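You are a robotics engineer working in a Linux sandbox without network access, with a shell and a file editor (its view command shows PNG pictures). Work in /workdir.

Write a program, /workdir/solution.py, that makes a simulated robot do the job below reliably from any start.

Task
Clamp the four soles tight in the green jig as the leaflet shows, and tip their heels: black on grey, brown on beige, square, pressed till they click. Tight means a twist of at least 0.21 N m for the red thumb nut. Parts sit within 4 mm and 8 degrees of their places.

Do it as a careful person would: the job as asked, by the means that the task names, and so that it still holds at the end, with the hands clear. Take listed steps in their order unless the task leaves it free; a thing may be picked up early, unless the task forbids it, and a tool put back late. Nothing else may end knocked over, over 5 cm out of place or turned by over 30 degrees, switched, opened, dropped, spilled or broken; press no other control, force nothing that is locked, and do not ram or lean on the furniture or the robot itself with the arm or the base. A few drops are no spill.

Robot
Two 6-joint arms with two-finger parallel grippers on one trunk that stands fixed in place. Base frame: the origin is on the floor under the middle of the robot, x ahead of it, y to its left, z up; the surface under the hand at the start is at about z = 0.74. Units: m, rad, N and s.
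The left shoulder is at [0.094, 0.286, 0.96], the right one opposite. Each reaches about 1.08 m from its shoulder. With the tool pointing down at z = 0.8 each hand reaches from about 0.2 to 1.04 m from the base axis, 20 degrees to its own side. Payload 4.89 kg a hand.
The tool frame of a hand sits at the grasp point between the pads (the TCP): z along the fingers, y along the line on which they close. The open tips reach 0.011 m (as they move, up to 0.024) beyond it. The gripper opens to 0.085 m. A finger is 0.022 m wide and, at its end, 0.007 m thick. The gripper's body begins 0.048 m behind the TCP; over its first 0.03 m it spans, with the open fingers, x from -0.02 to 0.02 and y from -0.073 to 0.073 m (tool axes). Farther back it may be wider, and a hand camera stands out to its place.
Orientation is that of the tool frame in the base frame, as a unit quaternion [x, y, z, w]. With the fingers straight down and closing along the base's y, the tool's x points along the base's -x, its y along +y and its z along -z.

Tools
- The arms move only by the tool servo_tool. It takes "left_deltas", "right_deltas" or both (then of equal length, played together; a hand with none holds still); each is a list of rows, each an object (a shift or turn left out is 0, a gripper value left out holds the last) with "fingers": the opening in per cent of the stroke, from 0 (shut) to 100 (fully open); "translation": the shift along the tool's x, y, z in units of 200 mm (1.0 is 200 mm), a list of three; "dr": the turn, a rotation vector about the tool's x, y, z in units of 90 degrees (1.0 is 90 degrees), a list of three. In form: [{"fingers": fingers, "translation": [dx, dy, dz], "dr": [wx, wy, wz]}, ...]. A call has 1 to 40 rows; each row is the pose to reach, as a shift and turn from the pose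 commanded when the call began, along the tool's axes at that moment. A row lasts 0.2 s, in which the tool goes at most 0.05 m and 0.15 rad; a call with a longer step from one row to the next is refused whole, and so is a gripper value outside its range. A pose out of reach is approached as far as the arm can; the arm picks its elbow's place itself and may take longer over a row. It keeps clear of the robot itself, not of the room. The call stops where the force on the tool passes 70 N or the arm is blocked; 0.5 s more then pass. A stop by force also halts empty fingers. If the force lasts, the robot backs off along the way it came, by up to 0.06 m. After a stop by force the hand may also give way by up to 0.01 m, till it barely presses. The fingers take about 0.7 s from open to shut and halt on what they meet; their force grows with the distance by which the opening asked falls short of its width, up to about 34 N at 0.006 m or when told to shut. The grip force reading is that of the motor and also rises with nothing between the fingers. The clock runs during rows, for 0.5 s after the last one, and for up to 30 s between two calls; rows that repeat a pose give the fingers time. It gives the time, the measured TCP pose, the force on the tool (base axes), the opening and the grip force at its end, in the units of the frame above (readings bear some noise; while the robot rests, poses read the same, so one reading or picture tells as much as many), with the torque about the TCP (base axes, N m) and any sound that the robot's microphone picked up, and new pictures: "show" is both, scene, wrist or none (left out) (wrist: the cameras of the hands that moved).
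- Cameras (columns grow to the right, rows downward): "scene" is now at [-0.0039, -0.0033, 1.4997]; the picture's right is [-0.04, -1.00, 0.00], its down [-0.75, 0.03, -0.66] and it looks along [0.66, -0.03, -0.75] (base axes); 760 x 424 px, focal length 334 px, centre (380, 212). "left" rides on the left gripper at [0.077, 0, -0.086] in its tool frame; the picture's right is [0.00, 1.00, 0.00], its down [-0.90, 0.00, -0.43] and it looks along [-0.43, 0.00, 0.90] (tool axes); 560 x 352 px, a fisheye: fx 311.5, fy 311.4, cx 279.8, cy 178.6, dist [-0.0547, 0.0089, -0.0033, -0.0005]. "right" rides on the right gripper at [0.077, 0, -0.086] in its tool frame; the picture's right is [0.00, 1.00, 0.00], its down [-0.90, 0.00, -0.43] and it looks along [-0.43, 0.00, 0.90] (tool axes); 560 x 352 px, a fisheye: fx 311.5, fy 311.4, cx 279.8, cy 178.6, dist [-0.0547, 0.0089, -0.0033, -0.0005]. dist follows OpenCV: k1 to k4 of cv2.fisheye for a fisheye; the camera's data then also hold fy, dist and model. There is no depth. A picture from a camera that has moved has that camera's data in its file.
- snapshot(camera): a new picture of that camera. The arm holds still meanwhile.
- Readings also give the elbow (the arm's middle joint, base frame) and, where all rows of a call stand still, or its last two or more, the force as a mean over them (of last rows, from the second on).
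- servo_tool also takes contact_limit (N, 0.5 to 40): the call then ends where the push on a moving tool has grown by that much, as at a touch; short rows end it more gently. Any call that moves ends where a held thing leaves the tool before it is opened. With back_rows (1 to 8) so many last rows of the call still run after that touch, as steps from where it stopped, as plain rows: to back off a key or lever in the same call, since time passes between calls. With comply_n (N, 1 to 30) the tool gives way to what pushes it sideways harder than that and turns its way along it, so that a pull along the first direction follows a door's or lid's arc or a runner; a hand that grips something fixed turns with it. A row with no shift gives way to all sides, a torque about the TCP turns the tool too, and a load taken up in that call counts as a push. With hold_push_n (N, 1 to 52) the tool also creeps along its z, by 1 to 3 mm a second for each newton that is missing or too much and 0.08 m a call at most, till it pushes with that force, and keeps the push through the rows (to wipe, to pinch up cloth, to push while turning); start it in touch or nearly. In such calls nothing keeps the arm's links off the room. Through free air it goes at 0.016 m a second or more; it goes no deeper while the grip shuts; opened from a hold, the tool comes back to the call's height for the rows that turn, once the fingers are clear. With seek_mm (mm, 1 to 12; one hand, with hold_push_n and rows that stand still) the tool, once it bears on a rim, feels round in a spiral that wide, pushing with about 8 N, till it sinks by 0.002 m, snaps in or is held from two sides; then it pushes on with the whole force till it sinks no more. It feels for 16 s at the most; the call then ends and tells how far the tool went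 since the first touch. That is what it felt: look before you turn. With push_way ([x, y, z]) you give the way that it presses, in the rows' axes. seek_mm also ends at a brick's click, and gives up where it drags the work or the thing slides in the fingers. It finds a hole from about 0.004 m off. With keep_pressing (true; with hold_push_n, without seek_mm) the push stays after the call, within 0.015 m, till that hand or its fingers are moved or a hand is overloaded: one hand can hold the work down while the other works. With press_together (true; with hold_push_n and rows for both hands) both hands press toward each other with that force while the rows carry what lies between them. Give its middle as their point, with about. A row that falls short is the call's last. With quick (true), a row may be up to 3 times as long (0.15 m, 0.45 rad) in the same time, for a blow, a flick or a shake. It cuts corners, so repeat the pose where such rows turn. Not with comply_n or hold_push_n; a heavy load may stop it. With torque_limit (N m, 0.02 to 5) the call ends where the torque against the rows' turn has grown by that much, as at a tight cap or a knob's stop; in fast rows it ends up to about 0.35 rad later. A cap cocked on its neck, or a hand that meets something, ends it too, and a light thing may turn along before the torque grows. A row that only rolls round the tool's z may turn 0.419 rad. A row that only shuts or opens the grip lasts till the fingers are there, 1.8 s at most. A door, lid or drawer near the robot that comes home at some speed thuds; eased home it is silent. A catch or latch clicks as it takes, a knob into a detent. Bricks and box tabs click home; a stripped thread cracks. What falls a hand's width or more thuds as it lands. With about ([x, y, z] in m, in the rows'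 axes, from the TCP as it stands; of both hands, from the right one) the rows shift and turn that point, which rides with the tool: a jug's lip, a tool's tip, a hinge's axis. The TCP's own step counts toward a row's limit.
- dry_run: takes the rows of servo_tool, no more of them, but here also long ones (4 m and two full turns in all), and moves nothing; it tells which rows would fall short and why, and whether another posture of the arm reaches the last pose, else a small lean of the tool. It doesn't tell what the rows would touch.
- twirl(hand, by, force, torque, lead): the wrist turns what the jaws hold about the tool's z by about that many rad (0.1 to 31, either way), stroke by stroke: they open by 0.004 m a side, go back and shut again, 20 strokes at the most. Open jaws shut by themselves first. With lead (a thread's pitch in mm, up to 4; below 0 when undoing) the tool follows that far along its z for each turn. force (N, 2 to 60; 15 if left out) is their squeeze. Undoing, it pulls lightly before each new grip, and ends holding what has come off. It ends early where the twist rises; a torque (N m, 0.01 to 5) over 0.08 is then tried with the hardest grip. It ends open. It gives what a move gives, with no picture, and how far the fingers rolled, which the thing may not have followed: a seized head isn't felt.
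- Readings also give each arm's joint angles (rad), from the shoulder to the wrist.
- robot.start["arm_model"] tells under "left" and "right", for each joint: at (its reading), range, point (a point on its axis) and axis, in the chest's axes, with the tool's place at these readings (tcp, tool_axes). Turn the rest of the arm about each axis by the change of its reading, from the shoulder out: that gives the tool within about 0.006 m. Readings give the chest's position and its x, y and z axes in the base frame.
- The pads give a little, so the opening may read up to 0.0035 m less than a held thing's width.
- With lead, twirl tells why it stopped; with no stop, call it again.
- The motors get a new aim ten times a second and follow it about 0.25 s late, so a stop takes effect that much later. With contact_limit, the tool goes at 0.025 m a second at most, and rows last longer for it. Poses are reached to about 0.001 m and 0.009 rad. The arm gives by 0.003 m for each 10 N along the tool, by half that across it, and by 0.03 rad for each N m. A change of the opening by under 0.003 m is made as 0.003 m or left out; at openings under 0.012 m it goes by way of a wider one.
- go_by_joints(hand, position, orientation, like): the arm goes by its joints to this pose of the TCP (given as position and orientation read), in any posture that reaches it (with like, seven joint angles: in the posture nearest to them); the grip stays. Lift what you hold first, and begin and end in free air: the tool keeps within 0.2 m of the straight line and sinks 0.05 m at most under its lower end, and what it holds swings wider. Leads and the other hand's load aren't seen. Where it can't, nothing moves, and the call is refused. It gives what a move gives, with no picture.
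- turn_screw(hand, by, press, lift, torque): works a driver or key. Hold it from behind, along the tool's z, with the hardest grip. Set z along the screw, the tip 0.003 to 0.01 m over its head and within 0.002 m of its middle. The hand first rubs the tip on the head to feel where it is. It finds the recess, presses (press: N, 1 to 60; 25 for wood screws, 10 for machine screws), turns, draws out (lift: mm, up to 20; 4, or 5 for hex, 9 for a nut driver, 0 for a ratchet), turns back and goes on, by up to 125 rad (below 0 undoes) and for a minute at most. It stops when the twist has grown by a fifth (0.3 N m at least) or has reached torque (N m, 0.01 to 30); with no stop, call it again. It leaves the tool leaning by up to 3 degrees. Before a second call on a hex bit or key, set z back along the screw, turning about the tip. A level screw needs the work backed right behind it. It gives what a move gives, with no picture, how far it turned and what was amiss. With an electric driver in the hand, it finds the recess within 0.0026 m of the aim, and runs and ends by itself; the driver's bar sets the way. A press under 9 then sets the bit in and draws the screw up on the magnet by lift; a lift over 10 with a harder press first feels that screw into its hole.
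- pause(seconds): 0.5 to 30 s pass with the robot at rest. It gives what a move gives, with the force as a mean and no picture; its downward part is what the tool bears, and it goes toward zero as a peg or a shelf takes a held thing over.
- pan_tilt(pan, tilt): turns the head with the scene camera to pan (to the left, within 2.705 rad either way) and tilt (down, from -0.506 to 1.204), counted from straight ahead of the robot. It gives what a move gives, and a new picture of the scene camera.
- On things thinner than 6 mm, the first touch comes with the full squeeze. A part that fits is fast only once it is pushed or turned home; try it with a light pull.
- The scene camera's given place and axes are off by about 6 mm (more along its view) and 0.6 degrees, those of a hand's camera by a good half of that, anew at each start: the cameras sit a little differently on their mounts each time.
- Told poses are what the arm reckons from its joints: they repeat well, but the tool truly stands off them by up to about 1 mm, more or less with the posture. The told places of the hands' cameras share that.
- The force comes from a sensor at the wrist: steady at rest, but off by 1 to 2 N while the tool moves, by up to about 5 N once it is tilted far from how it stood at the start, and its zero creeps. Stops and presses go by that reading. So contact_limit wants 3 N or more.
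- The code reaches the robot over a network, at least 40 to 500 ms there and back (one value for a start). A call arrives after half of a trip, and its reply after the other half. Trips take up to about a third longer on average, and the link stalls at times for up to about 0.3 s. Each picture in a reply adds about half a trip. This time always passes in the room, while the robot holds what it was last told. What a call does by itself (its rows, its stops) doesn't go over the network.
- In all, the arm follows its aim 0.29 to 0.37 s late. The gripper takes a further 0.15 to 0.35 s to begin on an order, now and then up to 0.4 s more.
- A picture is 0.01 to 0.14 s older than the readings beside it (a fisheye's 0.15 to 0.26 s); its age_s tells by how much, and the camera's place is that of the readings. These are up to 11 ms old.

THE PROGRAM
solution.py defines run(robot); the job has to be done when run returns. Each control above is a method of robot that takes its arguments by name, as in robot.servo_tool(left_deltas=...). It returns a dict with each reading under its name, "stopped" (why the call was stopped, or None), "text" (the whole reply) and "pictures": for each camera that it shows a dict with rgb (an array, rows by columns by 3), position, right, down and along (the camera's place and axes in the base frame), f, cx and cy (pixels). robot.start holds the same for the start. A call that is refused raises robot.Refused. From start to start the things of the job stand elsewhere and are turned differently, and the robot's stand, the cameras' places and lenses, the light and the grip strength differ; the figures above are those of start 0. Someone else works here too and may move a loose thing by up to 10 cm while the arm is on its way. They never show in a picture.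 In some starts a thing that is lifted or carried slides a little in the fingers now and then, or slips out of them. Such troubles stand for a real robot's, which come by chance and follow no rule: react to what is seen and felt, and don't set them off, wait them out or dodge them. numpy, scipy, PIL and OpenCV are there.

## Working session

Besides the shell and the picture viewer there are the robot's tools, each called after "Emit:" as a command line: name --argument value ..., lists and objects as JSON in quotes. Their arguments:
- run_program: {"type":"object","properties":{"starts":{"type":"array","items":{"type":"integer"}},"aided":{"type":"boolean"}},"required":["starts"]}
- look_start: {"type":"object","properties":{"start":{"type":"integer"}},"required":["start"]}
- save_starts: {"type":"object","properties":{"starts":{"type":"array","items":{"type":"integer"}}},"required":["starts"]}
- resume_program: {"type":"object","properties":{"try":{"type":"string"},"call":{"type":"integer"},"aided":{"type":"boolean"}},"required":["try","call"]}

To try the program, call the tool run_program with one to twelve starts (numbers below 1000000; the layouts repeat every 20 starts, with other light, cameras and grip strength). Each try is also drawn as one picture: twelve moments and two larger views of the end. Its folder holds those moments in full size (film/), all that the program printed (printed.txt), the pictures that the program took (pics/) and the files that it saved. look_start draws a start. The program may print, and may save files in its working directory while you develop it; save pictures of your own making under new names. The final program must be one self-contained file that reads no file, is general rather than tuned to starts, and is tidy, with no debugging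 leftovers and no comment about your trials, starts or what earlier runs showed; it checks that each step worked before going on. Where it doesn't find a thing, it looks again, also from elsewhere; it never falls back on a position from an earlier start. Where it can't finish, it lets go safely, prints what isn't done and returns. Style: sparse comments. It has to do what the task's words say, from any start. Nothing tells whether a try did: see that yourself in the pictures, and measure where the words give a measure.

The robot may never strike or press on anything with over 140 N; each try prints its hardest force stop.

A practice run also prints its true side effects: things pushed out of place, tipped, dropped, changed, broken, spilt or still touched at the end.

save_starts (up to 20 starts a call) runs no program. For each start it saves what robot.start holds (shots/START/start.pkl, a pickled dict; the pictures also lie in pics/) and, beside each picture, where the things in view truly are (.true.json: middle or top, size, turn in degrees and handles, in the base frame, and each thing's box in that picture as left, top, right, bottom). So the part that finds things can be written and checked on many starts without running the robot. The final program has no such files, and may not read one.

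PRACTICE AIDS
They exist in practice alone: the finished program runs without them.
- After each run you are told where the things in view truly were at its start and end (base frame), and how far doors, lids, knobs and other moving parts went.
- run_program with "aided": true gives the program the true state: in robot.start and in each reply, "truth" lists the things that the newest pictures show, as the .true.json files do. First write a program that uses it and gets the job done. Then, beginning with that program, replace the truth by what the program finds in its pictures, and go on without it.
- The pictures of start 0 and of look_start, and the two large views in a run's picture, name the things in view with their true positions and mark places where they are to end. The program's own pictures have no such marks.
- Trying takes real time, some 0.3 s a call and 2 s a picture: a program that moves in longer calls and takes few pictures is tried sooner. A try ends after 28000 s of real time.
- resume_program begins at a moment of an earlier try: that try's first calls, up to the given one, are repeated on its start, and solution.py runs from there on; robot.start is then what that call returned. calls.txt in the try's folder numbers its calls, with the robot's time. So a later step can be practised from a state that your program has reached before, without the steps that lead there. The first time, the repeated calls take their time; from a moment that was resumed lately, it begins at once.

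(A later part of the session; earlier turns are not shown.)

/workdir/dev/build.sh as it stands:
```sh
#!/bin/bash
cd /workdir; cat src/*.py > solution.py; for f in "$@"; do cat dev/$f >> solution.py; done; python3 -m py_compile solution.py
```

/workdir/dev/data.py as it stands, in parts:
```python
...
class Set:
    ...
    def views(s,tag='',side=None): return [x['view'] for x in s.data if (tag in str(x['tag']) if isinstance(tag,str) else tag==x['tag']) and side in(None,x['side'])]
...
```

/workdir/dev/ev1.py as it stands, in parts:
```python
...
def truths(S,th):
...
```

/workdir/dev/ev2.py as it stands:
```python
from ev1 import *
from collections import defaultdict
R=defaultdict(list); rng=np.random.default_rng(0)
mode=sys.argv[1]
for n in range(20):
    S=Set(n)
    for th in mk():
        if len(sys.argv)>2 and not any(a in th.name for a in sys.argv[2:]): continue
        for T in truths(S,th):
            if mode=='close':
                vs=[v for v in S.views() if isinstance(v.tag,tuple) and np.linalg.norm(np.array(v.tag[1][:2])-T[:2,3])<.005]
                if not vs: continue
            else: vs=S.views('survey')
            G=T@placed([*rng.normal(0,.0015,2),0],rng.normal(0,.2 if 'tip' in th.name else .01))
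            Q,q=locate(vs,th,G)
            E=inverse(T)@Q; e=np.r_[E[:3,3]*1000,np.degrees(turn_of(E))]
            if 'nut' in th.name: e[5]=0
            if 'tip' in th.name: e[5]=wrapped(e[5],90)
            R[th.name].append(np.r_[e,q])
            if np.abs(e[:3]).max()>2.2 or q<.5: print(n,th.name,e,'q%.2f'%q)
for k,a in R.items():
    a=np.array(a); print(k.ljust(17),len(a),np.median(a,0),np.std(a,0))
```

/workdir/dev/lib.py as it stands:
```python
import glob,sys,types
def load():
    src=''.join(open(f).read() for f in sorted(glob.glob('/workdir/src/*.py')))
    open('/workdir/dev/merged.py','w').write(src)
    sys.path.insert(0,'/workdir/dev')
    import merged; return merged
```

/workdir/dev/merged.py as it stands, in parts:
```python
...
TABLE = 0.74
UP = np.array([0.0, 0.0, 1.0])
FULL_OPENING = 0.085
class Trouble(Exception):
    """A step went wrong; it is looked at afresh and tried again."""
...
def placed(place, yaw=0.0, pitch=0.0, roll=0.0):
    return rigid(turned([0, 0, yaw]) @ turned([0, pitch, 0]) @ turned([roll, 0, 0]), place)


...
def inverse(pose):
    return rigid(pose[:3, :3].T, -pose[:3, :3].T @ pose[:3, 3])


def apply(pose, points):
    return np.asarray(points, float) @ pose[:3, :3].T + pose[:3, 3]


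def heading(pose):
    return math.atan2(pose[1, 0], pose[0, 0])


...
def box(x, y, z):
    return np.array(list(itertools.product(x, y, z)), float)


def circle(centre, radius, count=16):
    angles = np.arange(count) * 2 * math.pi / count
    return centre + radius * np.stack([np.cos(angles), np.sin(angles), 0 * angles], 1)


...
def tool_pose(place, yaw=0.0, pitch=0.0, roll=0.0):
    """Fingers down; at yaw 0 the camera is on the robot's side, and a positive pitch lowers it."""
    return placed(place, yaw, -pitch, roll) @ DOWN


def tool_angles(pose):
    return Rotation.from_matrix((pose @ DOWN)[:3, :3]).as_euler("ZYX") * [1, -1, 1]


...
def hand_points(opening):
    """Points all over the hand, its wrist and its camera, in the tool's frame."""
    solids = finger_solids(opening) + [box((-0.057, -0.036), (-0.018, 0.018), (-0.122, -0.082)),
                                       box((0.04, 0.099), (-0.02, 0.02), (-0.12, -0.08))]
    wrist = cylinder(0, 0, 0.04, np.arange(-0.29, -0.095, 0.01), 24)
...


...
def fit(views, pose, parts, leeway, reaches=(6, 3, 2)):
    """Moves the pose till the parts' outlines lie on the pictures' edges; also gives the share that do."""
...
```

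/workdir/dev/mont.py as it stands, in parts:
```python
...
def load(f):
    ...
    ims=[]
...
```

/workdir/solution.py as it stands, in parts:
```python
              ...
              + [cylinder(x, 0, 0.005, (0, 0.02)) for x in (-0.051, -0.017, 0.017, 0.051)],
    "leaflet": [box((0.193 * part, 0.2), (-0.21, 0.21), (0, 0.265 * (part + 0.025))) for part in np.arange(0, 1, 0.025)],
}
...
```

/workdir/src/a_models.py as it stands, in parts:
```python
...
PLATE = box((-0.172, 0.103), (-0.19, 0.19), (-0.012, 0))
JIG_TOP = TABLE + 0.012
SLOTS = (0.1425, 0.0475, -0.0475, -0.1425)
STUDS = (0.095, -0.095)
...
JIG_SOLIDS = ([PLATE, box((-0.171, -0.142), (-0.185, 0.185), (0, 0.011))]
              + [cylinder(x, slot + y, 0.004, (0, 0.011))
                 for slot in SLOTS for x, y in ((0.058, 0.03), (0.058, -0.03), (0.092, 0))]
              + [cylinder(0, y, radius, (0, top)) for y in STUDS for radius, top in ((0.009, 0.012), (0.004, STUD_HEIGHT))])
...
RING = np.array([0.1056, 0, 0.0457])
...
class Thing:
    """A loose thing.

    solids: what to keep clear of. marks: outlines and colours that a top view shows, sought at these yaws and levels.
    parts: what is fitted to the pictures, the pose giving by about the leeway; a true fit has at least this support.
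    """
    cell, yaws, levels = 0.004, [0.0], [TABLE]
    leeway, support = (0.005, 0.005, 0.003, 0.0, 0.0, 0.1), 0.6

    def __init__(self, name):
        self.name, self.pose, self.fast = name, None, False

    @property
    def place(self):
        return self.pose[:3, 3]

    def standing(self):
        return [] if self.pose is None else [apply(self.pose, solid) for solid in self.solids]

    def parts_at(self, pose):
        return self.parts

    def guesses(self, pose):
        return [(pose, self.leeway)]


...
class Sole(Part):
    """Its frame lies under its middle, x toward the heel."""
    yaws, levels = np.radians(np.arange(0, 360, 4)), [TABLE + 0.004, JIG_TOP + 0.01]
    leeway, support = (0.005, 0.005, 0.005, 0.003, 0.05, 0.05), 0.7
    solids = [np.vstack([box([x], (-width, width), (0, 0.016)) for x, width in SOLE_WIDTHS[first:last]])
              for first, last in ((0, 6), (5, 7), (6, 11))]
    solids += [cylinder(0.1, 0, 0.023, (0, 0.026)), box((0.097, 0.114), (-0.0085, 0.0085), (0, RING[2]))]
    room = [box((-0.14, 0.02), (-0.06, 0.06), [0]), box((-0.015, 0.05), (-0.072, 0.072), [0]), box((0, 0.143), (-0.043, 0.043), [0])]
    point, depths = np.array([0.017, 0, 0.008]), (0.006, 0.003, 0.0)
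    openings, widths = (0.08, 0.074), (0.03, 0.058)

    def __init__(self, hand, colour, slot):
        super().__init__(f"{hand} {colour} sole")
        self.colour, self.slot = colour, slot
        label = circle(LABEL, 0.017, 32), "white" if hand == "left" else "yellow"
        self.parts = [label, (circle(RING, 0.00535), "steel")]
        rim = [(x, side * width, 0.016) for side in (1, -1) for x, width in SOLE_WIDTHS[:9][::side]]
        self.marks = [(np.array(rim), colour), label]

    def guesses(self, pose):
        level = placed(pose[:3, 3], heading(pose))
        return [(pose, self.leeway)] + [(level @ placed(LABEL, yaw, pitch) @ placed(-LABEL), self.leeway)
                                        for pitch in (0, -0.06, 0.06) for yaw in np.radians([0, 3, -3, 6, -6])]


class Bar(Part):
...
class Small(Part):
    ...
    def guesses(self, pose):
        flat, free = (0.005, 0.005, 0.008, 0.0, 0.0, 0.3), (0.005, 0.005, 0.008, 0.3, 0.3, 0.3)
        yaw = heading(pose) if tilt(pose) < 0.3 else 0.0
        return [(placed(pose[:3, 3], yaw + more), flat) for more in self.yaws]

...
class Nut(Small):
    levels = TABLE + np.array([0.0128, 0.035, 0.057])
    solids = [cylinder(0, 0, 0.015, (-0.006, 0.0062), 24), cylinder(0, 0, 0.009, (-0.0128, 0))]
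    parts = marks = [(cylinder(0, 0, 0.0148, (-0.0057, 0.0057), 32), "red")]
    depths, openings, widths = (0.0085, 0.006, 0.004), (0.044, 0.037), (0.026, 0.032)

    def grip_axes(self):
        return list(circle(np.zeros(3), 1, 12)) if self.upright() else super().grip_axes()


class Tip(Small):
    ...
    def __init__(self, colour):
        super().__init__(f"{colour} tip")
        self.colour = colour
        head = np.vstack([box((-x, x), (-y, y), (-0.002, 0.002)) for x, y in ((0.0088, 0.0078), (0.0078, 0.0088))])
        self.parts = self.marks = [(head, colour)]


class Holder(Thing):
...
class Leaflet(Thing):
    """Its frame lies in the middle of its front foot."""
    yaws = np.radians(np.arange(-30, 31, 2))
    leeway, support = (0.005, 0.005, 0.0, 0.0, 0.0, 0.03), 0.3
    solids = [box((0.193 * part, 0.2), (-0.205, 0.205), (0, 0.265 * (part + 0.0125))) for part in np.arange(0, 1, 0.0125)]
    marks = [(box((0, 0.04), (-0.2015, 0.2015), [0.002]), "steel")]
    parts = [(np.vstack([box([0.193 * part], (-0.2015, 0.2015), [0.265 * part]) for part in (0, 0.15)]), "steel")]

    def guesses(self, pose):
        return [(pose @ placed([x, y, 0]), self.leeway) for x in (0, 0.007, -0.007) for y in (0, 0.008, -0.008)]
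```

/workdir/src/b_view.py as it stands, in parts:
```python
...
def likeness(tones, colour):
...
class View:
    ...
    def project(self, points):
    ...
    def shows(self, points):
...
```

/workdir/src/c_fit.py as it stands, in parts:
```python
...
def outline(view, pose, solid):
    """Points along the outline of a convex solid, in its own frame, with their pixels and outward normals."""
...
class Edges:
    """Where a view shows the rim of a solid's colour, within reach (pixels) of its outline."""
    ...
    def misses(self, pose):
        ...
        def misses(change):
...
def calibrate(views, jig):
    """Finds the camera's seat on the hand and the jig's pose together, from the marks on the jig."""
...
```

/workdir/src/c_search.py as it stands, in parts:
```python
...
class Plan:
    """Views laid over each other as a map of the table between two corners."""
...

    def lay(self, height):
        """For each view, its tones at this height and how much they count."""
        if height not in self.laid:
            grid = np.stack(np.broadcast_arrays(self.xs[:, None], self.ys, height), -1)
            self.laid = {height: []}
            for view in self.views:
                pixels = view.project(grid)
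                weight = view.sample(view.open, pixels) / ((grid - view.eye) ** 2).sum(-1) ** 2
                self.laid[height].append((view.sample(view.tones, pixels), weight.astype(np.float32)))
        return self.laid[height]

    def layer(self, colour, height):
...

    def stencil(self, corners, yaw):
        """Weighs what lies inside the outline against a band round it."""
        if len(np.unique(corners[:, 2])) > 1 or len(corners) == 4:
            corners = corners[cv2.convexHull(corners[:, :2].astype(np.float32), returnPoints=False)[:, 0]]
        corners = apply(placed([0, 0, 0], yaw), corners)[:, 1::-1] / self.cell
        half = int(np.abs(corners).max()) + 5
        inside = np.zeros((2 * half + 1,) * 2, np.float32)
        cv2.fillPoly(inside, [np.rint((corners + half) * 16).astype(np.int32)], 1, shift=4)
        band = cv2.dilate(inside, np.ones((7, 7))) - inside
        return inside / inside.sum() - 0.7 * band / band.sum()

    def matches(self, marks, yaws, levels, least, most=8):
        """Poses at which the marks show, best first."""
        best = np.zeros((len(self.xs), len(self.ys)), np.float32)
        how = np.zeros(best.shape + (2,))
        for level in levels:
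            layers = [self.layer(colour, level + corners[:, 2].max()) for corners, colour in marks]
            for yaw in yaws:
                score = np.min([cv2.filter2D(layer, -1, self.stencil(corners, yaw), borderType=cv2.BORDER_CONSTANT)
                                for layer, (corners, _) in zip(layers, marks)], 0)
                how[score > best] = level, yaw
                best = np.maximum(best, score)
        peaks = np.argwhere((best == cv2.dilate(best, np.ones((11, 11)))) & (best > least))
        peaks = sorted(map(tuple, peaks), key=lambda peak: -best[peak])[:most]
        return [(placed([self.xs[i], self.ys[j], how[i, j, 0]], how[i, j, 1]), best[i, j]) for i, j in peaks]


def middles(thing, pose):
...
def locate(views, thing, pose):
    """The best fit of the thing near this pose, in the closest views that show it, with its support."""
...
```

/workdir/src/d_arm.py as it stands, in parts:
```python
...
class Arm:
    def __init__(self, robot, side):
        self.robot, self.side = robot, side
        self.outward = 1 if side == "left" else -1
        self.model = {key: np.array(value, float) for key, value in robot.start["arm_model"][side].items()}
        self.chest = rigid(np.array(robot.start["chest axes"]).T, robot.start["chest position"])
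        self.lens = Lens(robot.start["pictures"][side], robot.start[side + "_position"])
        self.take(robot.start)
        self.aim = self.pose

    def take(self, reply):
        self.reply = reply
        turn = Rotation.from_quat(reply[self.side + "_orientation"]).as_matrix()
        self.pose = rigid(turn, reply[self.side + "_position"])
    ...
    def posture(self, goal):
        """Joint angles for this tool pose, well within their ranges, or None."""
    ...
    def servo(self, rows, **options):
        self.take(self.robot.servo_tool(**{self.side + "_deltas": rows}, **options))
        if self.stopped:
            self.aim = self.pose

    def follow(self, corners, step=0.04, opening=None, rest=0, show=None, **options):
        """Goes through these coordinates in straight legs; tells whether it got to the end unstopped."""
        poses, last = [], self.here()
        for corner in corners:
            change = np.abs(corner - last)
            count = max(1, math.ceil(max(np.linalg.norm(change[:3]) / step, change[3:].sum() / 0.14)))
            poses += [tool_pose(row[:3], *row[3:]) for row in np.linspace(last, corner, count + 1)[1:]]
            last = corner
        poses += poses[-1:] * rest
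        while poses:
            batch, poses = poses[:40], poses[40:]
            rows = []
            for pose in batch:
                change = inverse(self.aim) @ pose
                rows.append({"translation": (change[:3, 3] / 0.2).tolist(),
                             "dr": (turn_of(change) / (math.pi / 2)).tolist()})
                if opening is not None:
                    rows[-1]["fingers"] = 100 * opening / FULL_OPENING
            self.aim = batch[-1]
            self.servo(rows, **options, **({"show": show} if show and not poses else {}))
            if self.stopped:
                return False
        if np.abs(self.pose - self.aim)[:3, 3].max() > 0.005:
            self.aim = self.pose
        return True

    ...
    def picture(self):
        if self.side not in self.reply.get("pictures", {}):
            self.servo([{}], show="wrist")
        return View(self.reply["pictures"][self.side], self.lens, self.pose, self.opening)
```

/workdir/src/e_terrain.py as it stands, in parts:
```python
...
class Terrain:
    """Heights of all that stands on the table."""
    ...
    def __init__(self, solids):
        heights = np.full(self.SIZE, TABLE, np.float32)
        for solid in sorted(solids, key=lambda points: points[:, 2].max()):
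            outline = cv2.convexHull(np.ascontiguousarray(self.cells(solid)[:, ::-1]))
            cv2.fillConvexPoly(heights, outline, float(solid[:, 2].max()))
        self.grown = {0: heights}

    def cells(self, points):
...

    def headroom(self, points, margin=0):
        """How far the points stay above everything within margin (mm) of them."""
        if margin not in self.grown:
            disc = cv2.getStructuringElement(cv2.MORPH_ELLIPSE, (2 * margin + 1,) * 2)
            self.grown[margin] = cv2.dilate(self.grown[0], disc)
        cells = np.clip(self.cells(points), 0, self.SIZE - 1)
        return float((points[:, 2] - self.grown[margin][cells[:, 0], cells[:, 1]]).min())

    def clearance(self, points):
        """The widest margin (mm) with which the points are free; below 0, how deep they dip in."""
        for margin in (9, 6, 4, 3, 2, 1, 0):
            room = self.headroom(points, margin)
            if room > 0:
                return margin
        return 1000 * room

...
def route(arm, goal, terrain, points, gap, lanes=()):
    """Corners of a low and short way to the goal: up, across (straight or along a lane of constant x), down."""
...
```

```bash
cd /workdir; python3 - <<'E'
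s=open('/workdir/src/a_models.py').read()
s=s.replace("0.2015","0.21").replace("(-0.205, 0.205)","(-0.21, 0.21)")
s=s.replace('''parts = [(np.vstack([box([0.193 * part], (-0.21, 0.21), [0.265 * part]) for part in (0, 0.15)]), "steel")]''','''parts = [(np.vstack([box((0, 0.03), (-0.21, 0.21), [0]), box([0.03], (-0.21, 0.21), [0.041])]), "steel")]''')
s=s.replace("(0.005, 0.005, 0.003,","(0.002, 0.002, 0.002,").replace("(0.005, 0.005, 0.005,","(0.002, 0.002, 0.002,").replace("(0.005, 0.005, 0.008,","(0.002, 0.002, 0.002,")
s=s.replace("0.003, 0.05, 0.05), 0.7","0.003, 0.015, 0.03), 0.7")
open('/workdir/src/a_models.py','w').write(s)
E
cat > dev/show.py <<'E'
from data import *
def crop(v,th,P,half=40,size=240,like=None):
    c=v.project(middles(th,P).mean(0)); k=size/(2*half)
    src=v.rgb[:,:,::-1] if like is None else np.repeat(likeness(v.tones,like)[...,None],3,2)*255
    A=np.array([[k,0,size/2-k*c[0]],[0,k,size/2-k*c[1]]])
    im=cv2.warpAffine(np.ascontiguousarray(src),A,(size,size),flags=cv2.INTER_CUBIC).clip(0,255).astype(np.uint8)
    for solid,col in th.parts_at(P):
        pts,px,nr=outline(v,P,solid)
        for p in px: cv2.circle(im,tuple(np.rint(A@np.r_[p,1]).astype(int)),1,(0,0,255),-1)
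        e=Edges(v,P,solid,col,2)
        if len(e.points):
            for p in v.project(apply(P,e.points))-e.misses(P)[:,None]*e.normals: cv2.circle(im,tuple(np.rint(A@np.r_[p,1]).astype(int)),1,(0,255,0),-1)
    return im
def sheet(ims,cols,out='v/m.png'):
    ims=list(ims)
    while len(ims)%cols: ims.append(ims[0]*0)
    cv2.imwrite(out,np.vstack([np.hstack(ims[i:i+cols]) for i in range(0,len(ims),cols)]))
E
cat > dev/t.py <<'E'
from ev1 import *
from show import *
res=[]
for n in range(20):
    S=Set(n)
    for th in (Tip('black'),Tip('brown')):
        for T in truths(S,th):
            vs=[v for v in S.views() if isinstance(v.tag,tuple) and np.linalg.norm(np.array(v.tag[1][:2])-T[:2,3])<.005]
            Q,q=locate(vs,th,T)
            res.append((q,n,[crop(v,th,Q,30,200,l) for v in vs[:2] for l in(None,th.colour)]))
res.sort(key=lambda r:r[0]); print([(round(r[0],2),r[1]) for r in res[:10]])
sheet([im for r in res[:10] for im in r[2]],8)
E
python3 dev/t.py; python3 dev/ev2.py survey leaflet nut| tail -4
```

```text
[(np.float64(0.46), 4), (np.float64(0.61), 4), (np.float64(0.64), 9), (np.float64(0.66), 13), (np.float64(0.66), 3), (np.float64(0.67), 3), (np.float64(0.72), 9), (np.float64(0.72), 11), (np.float64(0.74), 14), (np.float64(0.74), 3)]
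18 leaflet [2.71 9.41 0.   0.   0.   0.16] q0.45
19 leaflet [ 2.55 -7.15  0.    0.    0.    0.27] q0.46
nut               40 [-0.04 -0.13  0.58  0.    0.    0.    0.89] [0.63 0.66 0.75 0.   0.   0.   0.07]
leaflet           21 [ 2.19 -0.08  0.    0.    0.    0.07  0.51] [0.48 7.9  0.   0.   0.   0.27 0.04]
```

View /workdir/v/m.png

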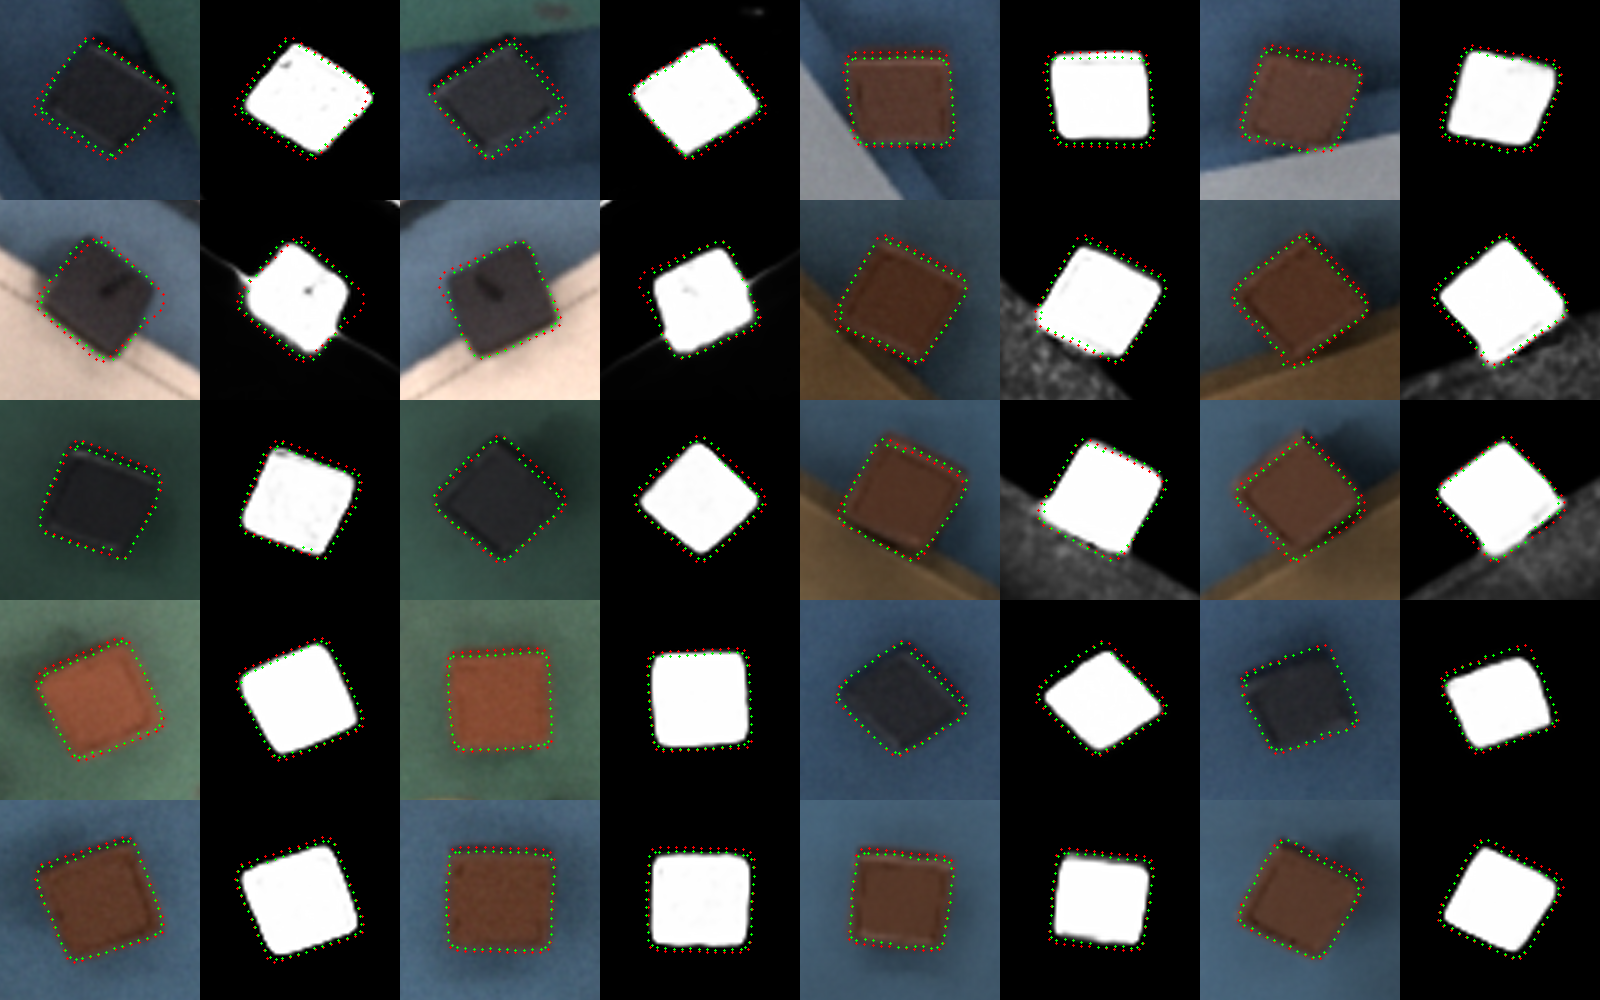

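```bash
cd /workdir; cat > dev/t.py <<'E'
from ev1 import *
from show import *
ims=[]
for n in (0,9):
    S=Set(n); th=Leaflet('leaflet'); T=truths(S,th)[0]
    for v in [x['view'] for x in S.data if x['tag'] in('survey5','survey6')]:
        sgn=1 if v.side=='left' else -1
        c=v.project(apply(T,[.01,.21*sgn,0])); k=3; size=400
        A=np.array([[k,0,size/2-k*c[0]],[0,k,size/2-k*c[1]]])
        im=cv2.warpAffine(np.ascontiguousarray(v.rgb[:,:,::-1]),A,(size,size),flags=cv2.INTER_CUBIC).clip(0,255).astype(np.uint8)
        for a,b in (([0,.21*sgn,0],[0,0,0]),([0,.21*sgn,0],[.193,.21*sgn,0]),([0,.21*sgn,0],[.193,.21*sgn,.265])):
            for p in v.project(apply(T,np.linspace(a,b,60))): cv2.circle(im,tuple(np.rint(A@np.r_[p,1]).astype(int)),1,(0,0,255),-1)
        ims.append(im[::-1,::-1])
sheet(ims,4)
E
python3 dev/t.py
```

```text
(no output)
```

View /workdir/v/m.png

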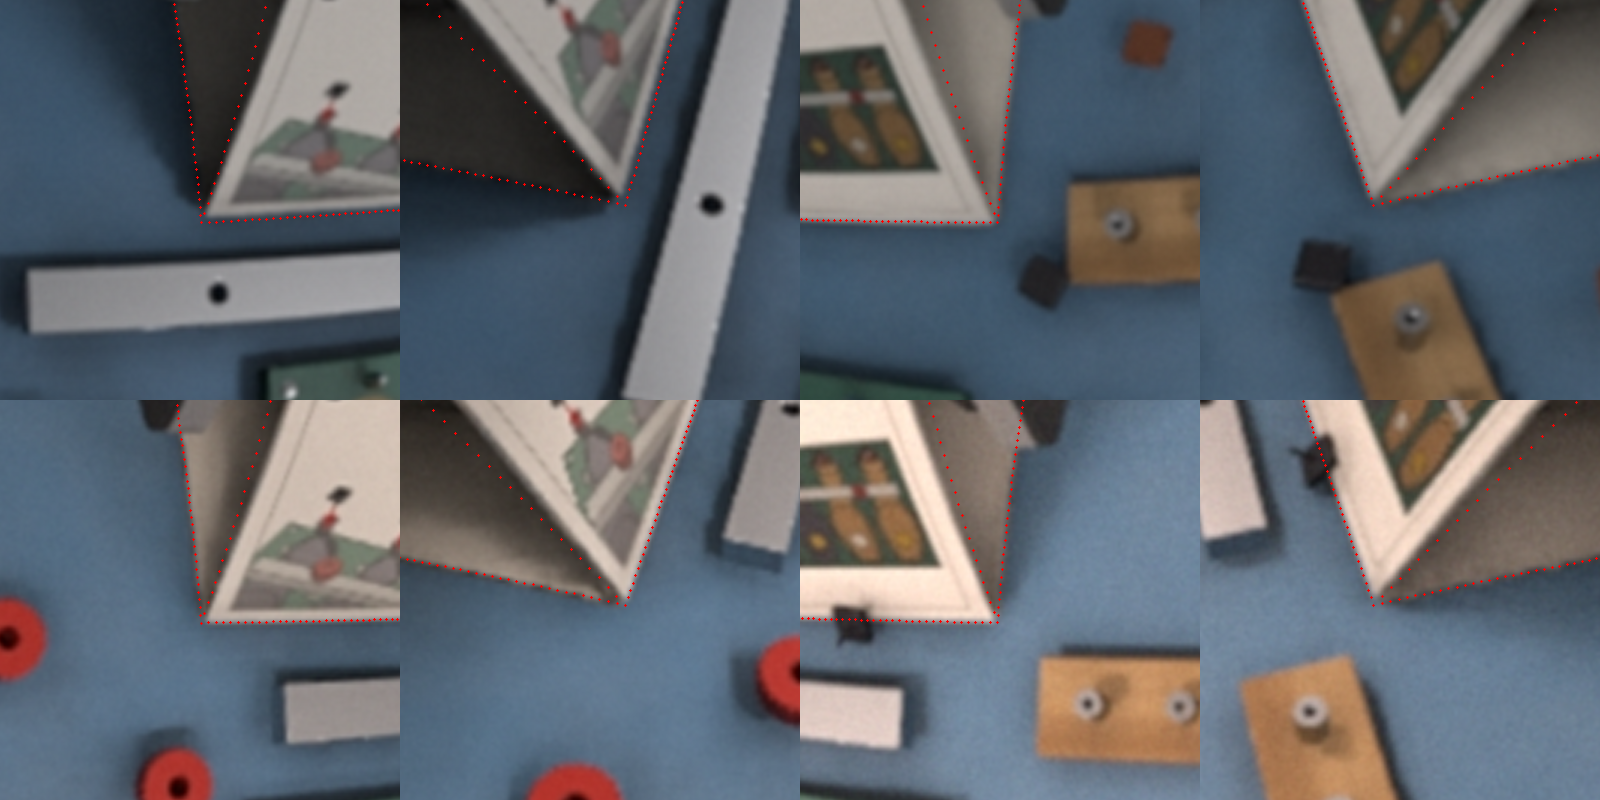

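```bash
cd /workdir; cat > dev/t.py <<'E'
from ev1 import *
for n in (0,9,13):
    S=Set(n); th=Leaflet('leaflet'); T=truths(S,th)[0]
    vs=[x['view'] for x in S.data if x['tag'] in('survey5','survey6','survey3')]
    for sl in (40,43,46,49,52,55):
        d=.09; part=np.vstack([box([0],(-.21,.21),[0]),box([d],(-.21,.21),[d*np.tan(np.radians(sl))])])
        Q,q=fit(vs,T,[(part,'steel')],th.leeway,(4,3,2,2))
        print(n,sl,'%.2f'%q,(inverse(T)@Q)[:3,3]*1000,end=' | ')
    print()
E
python3 dev/t.py
```

```text
0 40 0.46 [ 2.07 -6.59  0.  ] | 0 43 0.46 [ 2.1  -6.71  0.  ] | 0 46 0.47 [ 1.64 -6.7   0.  ] | 0 49 0.46 [ 1.9  -6.55  0.  ] | 0 52 0.50 [ 1.49 -4.77  0.  ] | 0 55 0.35 [ 0.27 -0.88  0.  ] | 
9 40 0.48 [ 0.81 -6.06  0.  ] | 9 43 0.49 [ 0.79 -6.95  0.  ] | 9 46 0.48 [ 0.72 -6.62  0.  ] | 9 49 0.43 [0.22 2.85 0.  ] | 9 52 0.43 [-0.02  0.99  0.  ] | 9 55 0.42 [-0.25 -0.96  0.  ] | 
13 40 0.58 [ 2.21 -8.32  0.  ] | 13 43 0.59 [ 2.28 -8.12  0.  ] | 13 46 0.60 [ 2.29 -7.43  0.  ] | 13 49 0.63 [ 1.98 -4.23  0.  ] | 13 52 0.64 [1.99 4.87 0.  ] | 13 55 0.58 [1.44 1.48 0.  ] | 
```

```bash
cd /workdir; python3 - <<'E'
s=open('/workdir/src/a_models.py').read()
s=s.replace("leeway, support = (0.005, 0.005, 0.0, 0.0, 0.0, 0.03), 0.3","leeway, support = (0.003, 0.0, 0.0, 0.0, 0.0, 0.03), 0.3")
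s=s.replace("[(pose @ placed([x, y, 0]), self.leeway) for x in (0, 0.007, -0.007) for y in (0, 0.008, -0.008)]","[(pose @ placed([x, 0, 0]), self.leeway) for x in (0, 0.007, -0.007)]")
s=s.replace("box((-x, x), (-y, y), (-0.002, 0.002)) for x, y in ((0.0088, 0.0078), (0.0078, 0.0088))","box((-x, x), (-y, y), (-0.001, 0.0022)) for x, y in ((0.0087, 0.0077), (0.0077, 0.0087))")
s=s.replace("(-0.0057, 0.0057), 32)","(-0.0052, 0.0062), 32)")
open('/workdir/src/a_models.py','w').write(s)

s=open('/workdir/src/d_arm.py').read()
s=s.replace('''        self.aim = self.pose

    def take''','''        self.aim = self.pose
        self.sight = self.jig = self.load = None
        self.parked = False

    def take''')
s=s.replace('''        self.take(self.robot.servo_tool(**{self.side + "_deltas": rows}, **options))
''','''        try:
            self.take(self.robot.servo_tool(**{self.side + "_deltas": rows}, **options))
        except self.robot.Refused as refusal:
            raise Trouble(f"a move was refused: {refusal}")
''')
s=s.replace('''def follow(self, corners, step=0.04, opening=None, rest=0, show=None, **options):
        """Goes through these coordinates in straight legs; tells whether it got to the end unstopped."""''','''def follow(self, corners, step=0.04, opening=None, rest=2, show=None, **options):
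        """Goes through these coordinates in straight legs, resting at each; tells whether it got there unstopped."""''')
s=s.replace('''            change = np.abs(corner - last)
            count = max(1, math.ceil(max(np.linalg.norm(change[:3]) / step, change[3:].sum() / 0.14)))
            poses += [tool_pose(row[:3], *row[3:]) for row in np.linspace(last, corner, count + 1)[1:]]
            last = corner
        poses += poses[-1:] * rest
''','''            change = np.abs(corner - last)
            if change.max() > 1e-6 or corner is corners[-1]:
                count = max(1, math.ceil(max(np.linalg.norm(change[:3]) / step, change[3:].sum() / 0.14)))
                poses += [tool_pose(row[:3], *row[3:]) for row in np.linspace(last, corner, count + 1)[1:]]
                poses += poses[-1:] * rest
                last = corner
''')
s=s.replace("[:3, 3].max() > 0.005:","[:3, 3].max() > 0.003:")
s=s.replace('''        return View(self.reply["pictures"][self.side], self.lens, self.pose, self.opening)
''','''        self.sight = View(self.reply["pictures"][self.side], self.lens, self.pose, self.opening)
        return self.sight

    def sees(self, tool, points):
        """Whether the camera would show all these points with the tool at that pose."""
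        return self.sight.shows(apply(self.sight.tool @ inverse(tool), points)).min() > 0.5

    def eye(self, tool):
        return apply(tool @ inverse(self.sight.tool), self.sight.eye)
''')
open('/workdir/src/d_arm.py','w').write(s)

s=open('/workdir/src/e_terrain.py').read()
s=s.replace('''            if room > 0:
                return margin
        return 1000 * room''','''            if room > 0.001:
                return margin
        return 1000 * room - 1''')
open('/workdir/src/e_terrain.py','w').write(s)
E
cat > src/f_bench.py <<'E'


# ---------------------------------------------------------------- looking

# Where an arm looks from: ahead of and outward from the jig, height over the table, outward yaw, pitch.
JIG_VIEWS = ((-0.04, 0.03, 0.24, 0.0, -0.3), (-0.04, 0.05, 0.17, 1.5, 0.0), (-0.04, -0.02, 0.17, -1.5, 0.0),
             (0.09, 0.08, 0.17, 0.0, -0.1))
SIDE_VIEWS = ((-0.2, 0.12, 0.24, 0.0, -0.2), (-0.12, 0.34, 0.24, 0.0, -0.2), (0.02, 0.38, 0.24, 0.0, -0.2),
              (0.17, 0.37, 0.26, 0.0, -0.2), (0.15, 0.33, 0.2, -1.3, 0.0))
CLUTTER_HEIGHTS = (0.03, 0.06, 0.09, 0.12)


class Bench:
    """What is known of the table, and the looking that keeps it so."""

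    def __init__(self, robot):
        self.robot = robot
        self.arms = [Arm(robot, "left"), Arm(robot, "right")]
        kinds = itertools.product(("grey", "beige"), ("left", "right"))
        self.soles = [Sole(hand, colour, slot) for (colour, hand), slot in zip(kinds, SLOTS)]
        self.bar, self.leaflet = Bar("clamp bar"), Leaflet("leaflet")
        self.nuts = [Nut("red nut") for _ in STUDS]
        self.tips = [Tip(colour) for colour in ("black", "black", "brown", "brown")]
        self.parts = self.soles + [self.bar] + self.nuts + self.tips
        self.things = [self.leaflet, Holder("tip holder")] + self.parts
        self.jig = self.table = self.bare = None
        self.clutter, self.mistaken, self.rounds = [], [], 0

    def terrain(self, *without):
        solids = list(self.clutter)
        if self.jig is not None:
            wall = self.table[:, 0].max() - 0.005
            solids += [apply(self.jig, solid) for solid in JIG_SOLIDS] + [box((wall, 2), (-2, 2), (TABLE, 1.5))]
        return Terrain(solids + [solid for thing in self.things if thing not in without for solid in thing.standing()])

    def on_table(self, place, margin):
        return cv2.pointPolygonTest(self.table, (float(place[0]), float(place[1])), True) > margin

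    def park(self, arm):
        if not arm.parked:
            self.go(arm, tool_pose([0.42, 0.6 * arm.outward, 1.0]), aside=True)
            arm.parked = True

    def go(self, arm, goal, opening=FULL_OPENING, aside=False, **options):
        """Brings the empty hand to the goal, the other one out of its way first."""
        if not aside:
            self.park(self.arms[arm is self.arms[0]])
        arm.parked = False
        points = np.vstack([hand_points(opening), hand_points(min(arm.opening, FULL_OPENING))])
        corners = route(arm, goal, self.terrain(), points, 0.015, self.lanes())
        if abs(opening - arm.opening) > 0.003 and corners[0][2] > arm.pose[2, 3] + 0.002:
            arm.follow(corners[:1], rest=0)
        if not arm.follow(corners, opening=opening, **options):
            raise Trouble(f"the {arm.side} arm was stopped on its way")

    def lanes(self):
        return () if self.jig is None else self.jig[0, 3] + np.array([0.04, -0.13, -0.17])

    def look_from(self, arm, goal):
        self.go(arm, goal, show="wrist")
        return arm.picture()

    def find_jig(self):
        """Takes the jig, the table's outline and the leaflet roughly from the head camera."""
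        self.clutter = [box((0, 2), (-2, 2), (TABLE, TABLE + CLUTTER_HEIGHTS[-1]))]
        for arm in self.arms:
            self.park(arm)
        for pan, nod in ((0.0, 0.8), (0.3, 0.7), (-0.3, 0.7)):
            view = View(self.robot.pan_tilt(pan=pan, tilt=nod)["pictures"]["scene"])
            plan = Plan([view], (0.15, -0.95), (1.35, 0.95), 0.004)
            jigs = plan.matches([(PLATE, "jig")], np.radians(np.arange(-20, 21, 2)), [JIG_TOP], 0.4)
            if jigs:
                self.table = plan.extent(plan.layer("table", TABLE) + plan.layer("jig", TABLE) > 0.5)
                self.jig = jigs[0][0]
                self.search(self.leaflet, plan)
                if self.leaflet.pose is not None:
                    return
        raise Trouble("the jig or its leaflet is not to be seen")

    def tour(self, arm, stops):
        views, terrain = [], self.terrain()
        aside = 0.03 * (self.rounds > 0) * np.array([math.cos(2.4 * self.rounds), math.sin(2.4 * self.rounds)])
        for x, y, height, yaw, pitch in stops:
            place = np.r_[self.jig[:2, 3] + aside + [x, y * arm.outward], TABLE + height]
            for inward in np.arange(0, 0.25, 0.02):
                pose = tool_pose(place + inward * ([0.2, 0.42 * arm.outward, place[2]] - place) / 0.7, yaw * arm.outward, pitch)
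                if terrain.headroom(apply(pose, hand_points(FULL_OPENING)), 9) > 0 and arm.posture(pose) is not None:
                    views.append(self.look_from(arm, pose))
                    break
        return views

    def survey(self):
        """Looks the whole table over with both hands and seeks all that is missing."""
        views, self.mistaken = [], []
        for arm in self.arms:
            views += self.tour(arm, JIG_VIEWS)
            if arm.jig is None:
                jig, share = calibrate([view for view in views if view.lens is arm.lens], self.jig)
                if share < 0.5:
                    raise Trouble("the marks on the jig are unclear")
                self.jig = arm.jig = jig
            views += self.tour(arm, SIDE_VIEWS)
        self.rounds += 1
        self.jig = placed((self.arms[0].jig + self.arms[1].jig)[:3, 3] / 2, heading(self.arms[0].jig + self.arms[1].jig))
        low, high = self.table.min(0), np.minimum(self.table.max(0), [2, self.jig[1, 3] + 0.7])
        plans = {cell: Plan(views, low - 0.04, high + 0.04, cell) for cell in (0.002, 0.004)}
        self.leaflet.pose = locate(views, self.leaflet, self.leaflet.pose)[0]
        for thing in self.things:
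            if thing.pose is None:
                self.search(thing, plans[thing.cell])
        self.map_clutter(plans[0.004])

    def map_clutter(self, plan):
        """Carves out what else stands on the table: nothing does where a view shows the bare top behind."""
        known = self.terrain_of(self.things).heights(plan.grid(TABLE), 14) > TABLE
        inside = np.zeros(known.shape, np.uint8)
        cv2.fillConvexPoly(inside, np.rint((self.table - plan.low) / plan.cell)[:, ::-1].astype(np.int32), 1)
        inside = cv2.erode(inside, np.ones((9, 9))) > 0
        bare, seen = plan.bare(TABLE)
        self.bare = plan.grid(TABLE)[cv2.erode((bare & inside).astype(np.uint8), np.ones((9, 9))) > 0]
        self.clutter, blocked = [], inside & seen & ~known
        for below, height in zip((0, *CLUTTER_HEIGHTS), CLUTTER_HEIGHTS):
            blocked = blocked & ~plan.bare(TABLE + below)[0]
            blocked = cv2.morphologyEx(blocked.astype(np.uint8), cv2.MORPH_OPEN, np.ones((3, 3))) > 0
            self.clutter += plan.strips(blocked, TABLE + height)

    def terrain_of(self, things):
        return Terrain([solid for thing in things for solid in thing.standing()])

    def search(self, thing, plan):
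        """Gives the thing the best pose that the plan's views offer and that nothing else takes."""
        thing.pose, best = None, 0
        solid = self.terrain_of(self.things)
        taken = [other.place for other in self.things if other.pose is not None and type(other) is type(thing)]
        taken += [place for name, place in self.mistaken if name == thing.name]
        if isinstance(thing, Tip):
            taken += [apply(sole.pose, RING) for sole in self.soles if sole.pose is not None]
        for pose, score in plan.matches(thing.marks, thing.yaws, thing.levels, 0.25, lambda place: self.on_table(place, -0.01)):
            if score + 1 < best:
                break
            pose, share = locate(plan.views, thing, pose)
            free = solid.headroom(pose[None, :3, 3]) > -0.006 or not isinstance(thing, Small)
            free &= all(np.linalg.norm(pose[:3, 3] - place) > 0.008 for place in taken)
            if free and share > 0.7 * thing.support and score + 2 * share > best:
                thing.pose, best = pose, score + 2 * share

    def viewpoints(self, arm, thing, near):
        """Two free tool poses with all the thing's parts in sight from different sides, the first close to near."""
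        targets = middles(thing, thing.pose)
        middle, hand = targets.mean(0), hand_points(FULL_OPENING)
        patches = np.vstack([circle(target, 0.016, 6) for target in targets])
        terrain, others = self.terrain(), self.terrain(thing)
        yaw, pitch, _ = tool_angles(near)
        options = []
        for turn, lean, back in itertools.product(np.radians(np.arange(-180, 180, 30)), (0, 0.25, 0.5, -0.25), (0, 0.03, 0.06, 0.1)):
            pose = tool_pose(middle, yaw + turn, lean) @ placed([0, 0, -thing.distance - back])
            if arm.sees(pose, patches):
                lines = np.linspace(targets + 0.006 * UP, np.tile(arm.eye(pose), (len(targets), 1)), 40)
                hidden = others.headroom(lines[1:].reshape(-1, 3)) < 0
                options.append((0.4 * abs(turn) + abs(lean - pitch) + 0.5 * abs(lean) + 12 * back + 2 * hidden, pose))
        chosen, ways = [], []
        for _, pose in sorted(options, key=lambda option: option[0]):
            way = (arm.eye(pose) - middle) / np.linalg.norm(arm.eye(pose) - middle)
            if (all(way @ other < math.cos(0.3) for other in ways) and terrain.headroom(apply(pose, hand), 9) > 0.008
                    and arm.posture(pose) is not None):
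                chosen.append(pose)
                ways.append(way)
                if len(chosen) == 2:
                    break
        return chosen

    def inspect(self, arm, thing, near=None):
        """Measures the thing from close by, ending near the given tool pose; seeks it round about if it is gone."""
        for _ in range(3):
            poses = self.viewpoints(arm, thing, arm.pose if near is None else near)
            if not poses:
                raise Trouble(f"the {thing.name} is out of sight")
            views = [self.look_from(arm, pose) for pose in (poses if near is None else poses[::-1])]
            pose, share = locate(views, thing, thing.pose)
            if share > thing.support:
                moved = np.linalg.norm(pose[:3, 3] - thing.place)
                thing.pose = pose
                if moved < 0.015:
                    return
            elif thing.fast:
                near = arm.pose @ placed([0, 0, 0], 0.8)
            else:
                self.seek_near(thing, views)
        if not thing.fast:
            self.lose(thing)
        raise Trouble(f"the {thing.name} is not to be made out")

    def seek_near(self, thing, views):
        place = thing.place
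        self.search(thing, Plan(views, place - 0.3, place + 0.3, thing.cell))
        if thing.pose is None:
            self.mistaken.append((thing.name, place))
            raise Trouble(f"the {thing.name} is gone")

    def lose(self, thing):
        self.mistaken.append((thing.name, thing.place))
        thing.pose = None
E
python3 - <<'E'
s=open('/workdir/src/c_search.py').read()
s=s.replace('''    def lay(self, height):''','''    def grid(self, height):
        return np.stack(np.broadcast_arrays(self.xs[:, None], self.ys, height), -1)

    def lay(self, height):''')
s=s.replace('''            grid = np.stack(np.broadcast_arrays(self.xs[:, None], self.ys, height), -1)
            self.laid''','''            grid = self.grid(height)
            self.laid''')
s=s.replace('''    def stencil(self''','''    def bare(self, height):
        """Where some view shows table or jig through this height, and where any view reaches."""
        laid = self.lay(height)
        bare = [(likeness(tones, "table") + likeness(tones, "jig") > 0.5) & (weight > 1) for tones, weight in laid]
        return np.any(bare, 0), np.any([weight > 1 for _, weight in laid], 0)

    def extent(self, mask):
        """The convex outline of the mask's large patches."""
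        mask = cv2.morphologyEx(mask.astype(np.uint8), cv2.MORPH_OPEN, np.ones((5, 5)))
        _, patches, sizes, _ = cv2.connectedComponentsWithStats(mask)
        large = (sizes[patches, cv2.CC_STAT_AREA] * self.cell ** 2 > 0.008) & (mask > 0)
        return cv2.convexHull(self.grid(0)[large][:, :2].astype(np.float32))[:, 0]

    def strips(self, mask, top):
        """The mask as solids of this height."""
        steps = np.argwhere(np.diff(mask, axis=1, prepend=False, append=False)).reshape(-1, 4)
        return [box(self.low[0] + self.cell * (row + np.array([-0.5, 0.5])),
                    self.low[1] + self.cell * (np.array([first, last]) - 0.5), [top]) for row, first, _, last in steps]

    def stencil(self''')
s=s.replace("def matches(self, marks, yaws, levels, least, most=8):","def matches(self, marks, yaws, levels, least, allowed=None):")
s=s.replace('''        peaks = sorted(map(tuple, peaks), key=lambda peak: -best[peak])[:most]
        return [(placed([self.xs[i], self.ys[j], how[i, j, 0]], how[i, j, 1]), best[i, j]) for i, j in peaks]''','''        found = [(placed([self.xs[i], self.ys[j], how[i, j, 0]], how[i, j, 1]), best[i, j]) for i, j in peaks]
        found = [(pose, score) for pose, score in found if allowed is None or allowed(pose)]
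        return sorted(found, key=lambda match: -match[1])[:12]''')
s=s.replace("how[score > best] = level, yaw","how[score > best + 1e-3] = level, yaw")
open('/workdir/src/c_search.py','w').write(s)
s=open('/workdir/src/e_terrain.py').read()
s=s.replace('''    def headroom(self, points, margin=0):
        """How far the points stay above everything within margin (mm) of them."""
''','''    def heights(self, points, margin=0):
        """The top of everything within margin (mm) of each point."""
''').replace('''        return float((points[:, 2] - self.grown[margin][cells[:, 0], cells[:, 1]]).min())
''','''        return self.grown[margin][cells[..., 0], cells[..., 1]]

    def headroom(self, points, margin=0):
        return float((points[..., 2] - self.heights(points, margin)).min())
''').replace("heights = np.full(self.SIZE, TABLE, np.float32)","heights = np.full(self.SIZE, TABLE, np.float32)")
open('/workdir/src/e_terrain.py','w').write(s)
s=open('/workdir/src/f_bench.py').read()
s=s.replace(".heights(plan.grid(TABLE), 14) > TABLE",".heights(plan.grid(TABLE), 14) > TABLE + 0.001")
s=s.replace("lambda place: self.on_table(place, -0.01)):\n            if score + 1 < best:","allowed):\n            if score + 1.8 < best:")
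s=s.replace('''        for pose, score in plan.matches(thing.marks''','''
        def allowed(pose):
            buried = isinstance(thing, Small) and solid.heights(pose[:3, 3]) > pose[2, 3] + 0.03
            return self.on_table(pose[:3, 3], -0.01) and not buried

        for pose, score in plan.matches(thing.marks''')
open('/workdir/src/f_bench.py','w').write(s)
E
cat > dev/exp_survey.py <<'E'


import pickle, time
def run(robot):
    bench = Bench(robot)
    shots = []
    old = Arm.picture
    def pic(self):
        v = old(self); shots.append(dict(tag='survey', side=self.side, pic=self.reply['pictures'][self.side], tool=self.pose, w=self.opening, truth=self.reply['truth'])); return v
    Arm.picture = pic
    oldp = robot.pan_tilt
    scene = []
    class R:
        def pan_tilt(s, **k): r = oldp(**k); scene.append(r['pictures']['scene']); return r
    bench.robot = R()
    try:
        bench.find_jig()
        print('jig', bench.jig[:2, 3], heading(bench.jig), 'leaflet', bench.leaflet.place, 'table', bench.table.min(0), bench.table.max(0))
        t = time.time()
        bench.survey()
        print(time.time() - t)
        for t in bench.things: print(t.name, None if t.pose is None else np.round(t.place, 3))
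    finally:
        pickle.dump(dict(start=dict(robot.start), data=shots, scene=scene), open('data.pkl', 'wb'))
E
dev/build.sh exp_survey.py
```

```text
(no output)
```

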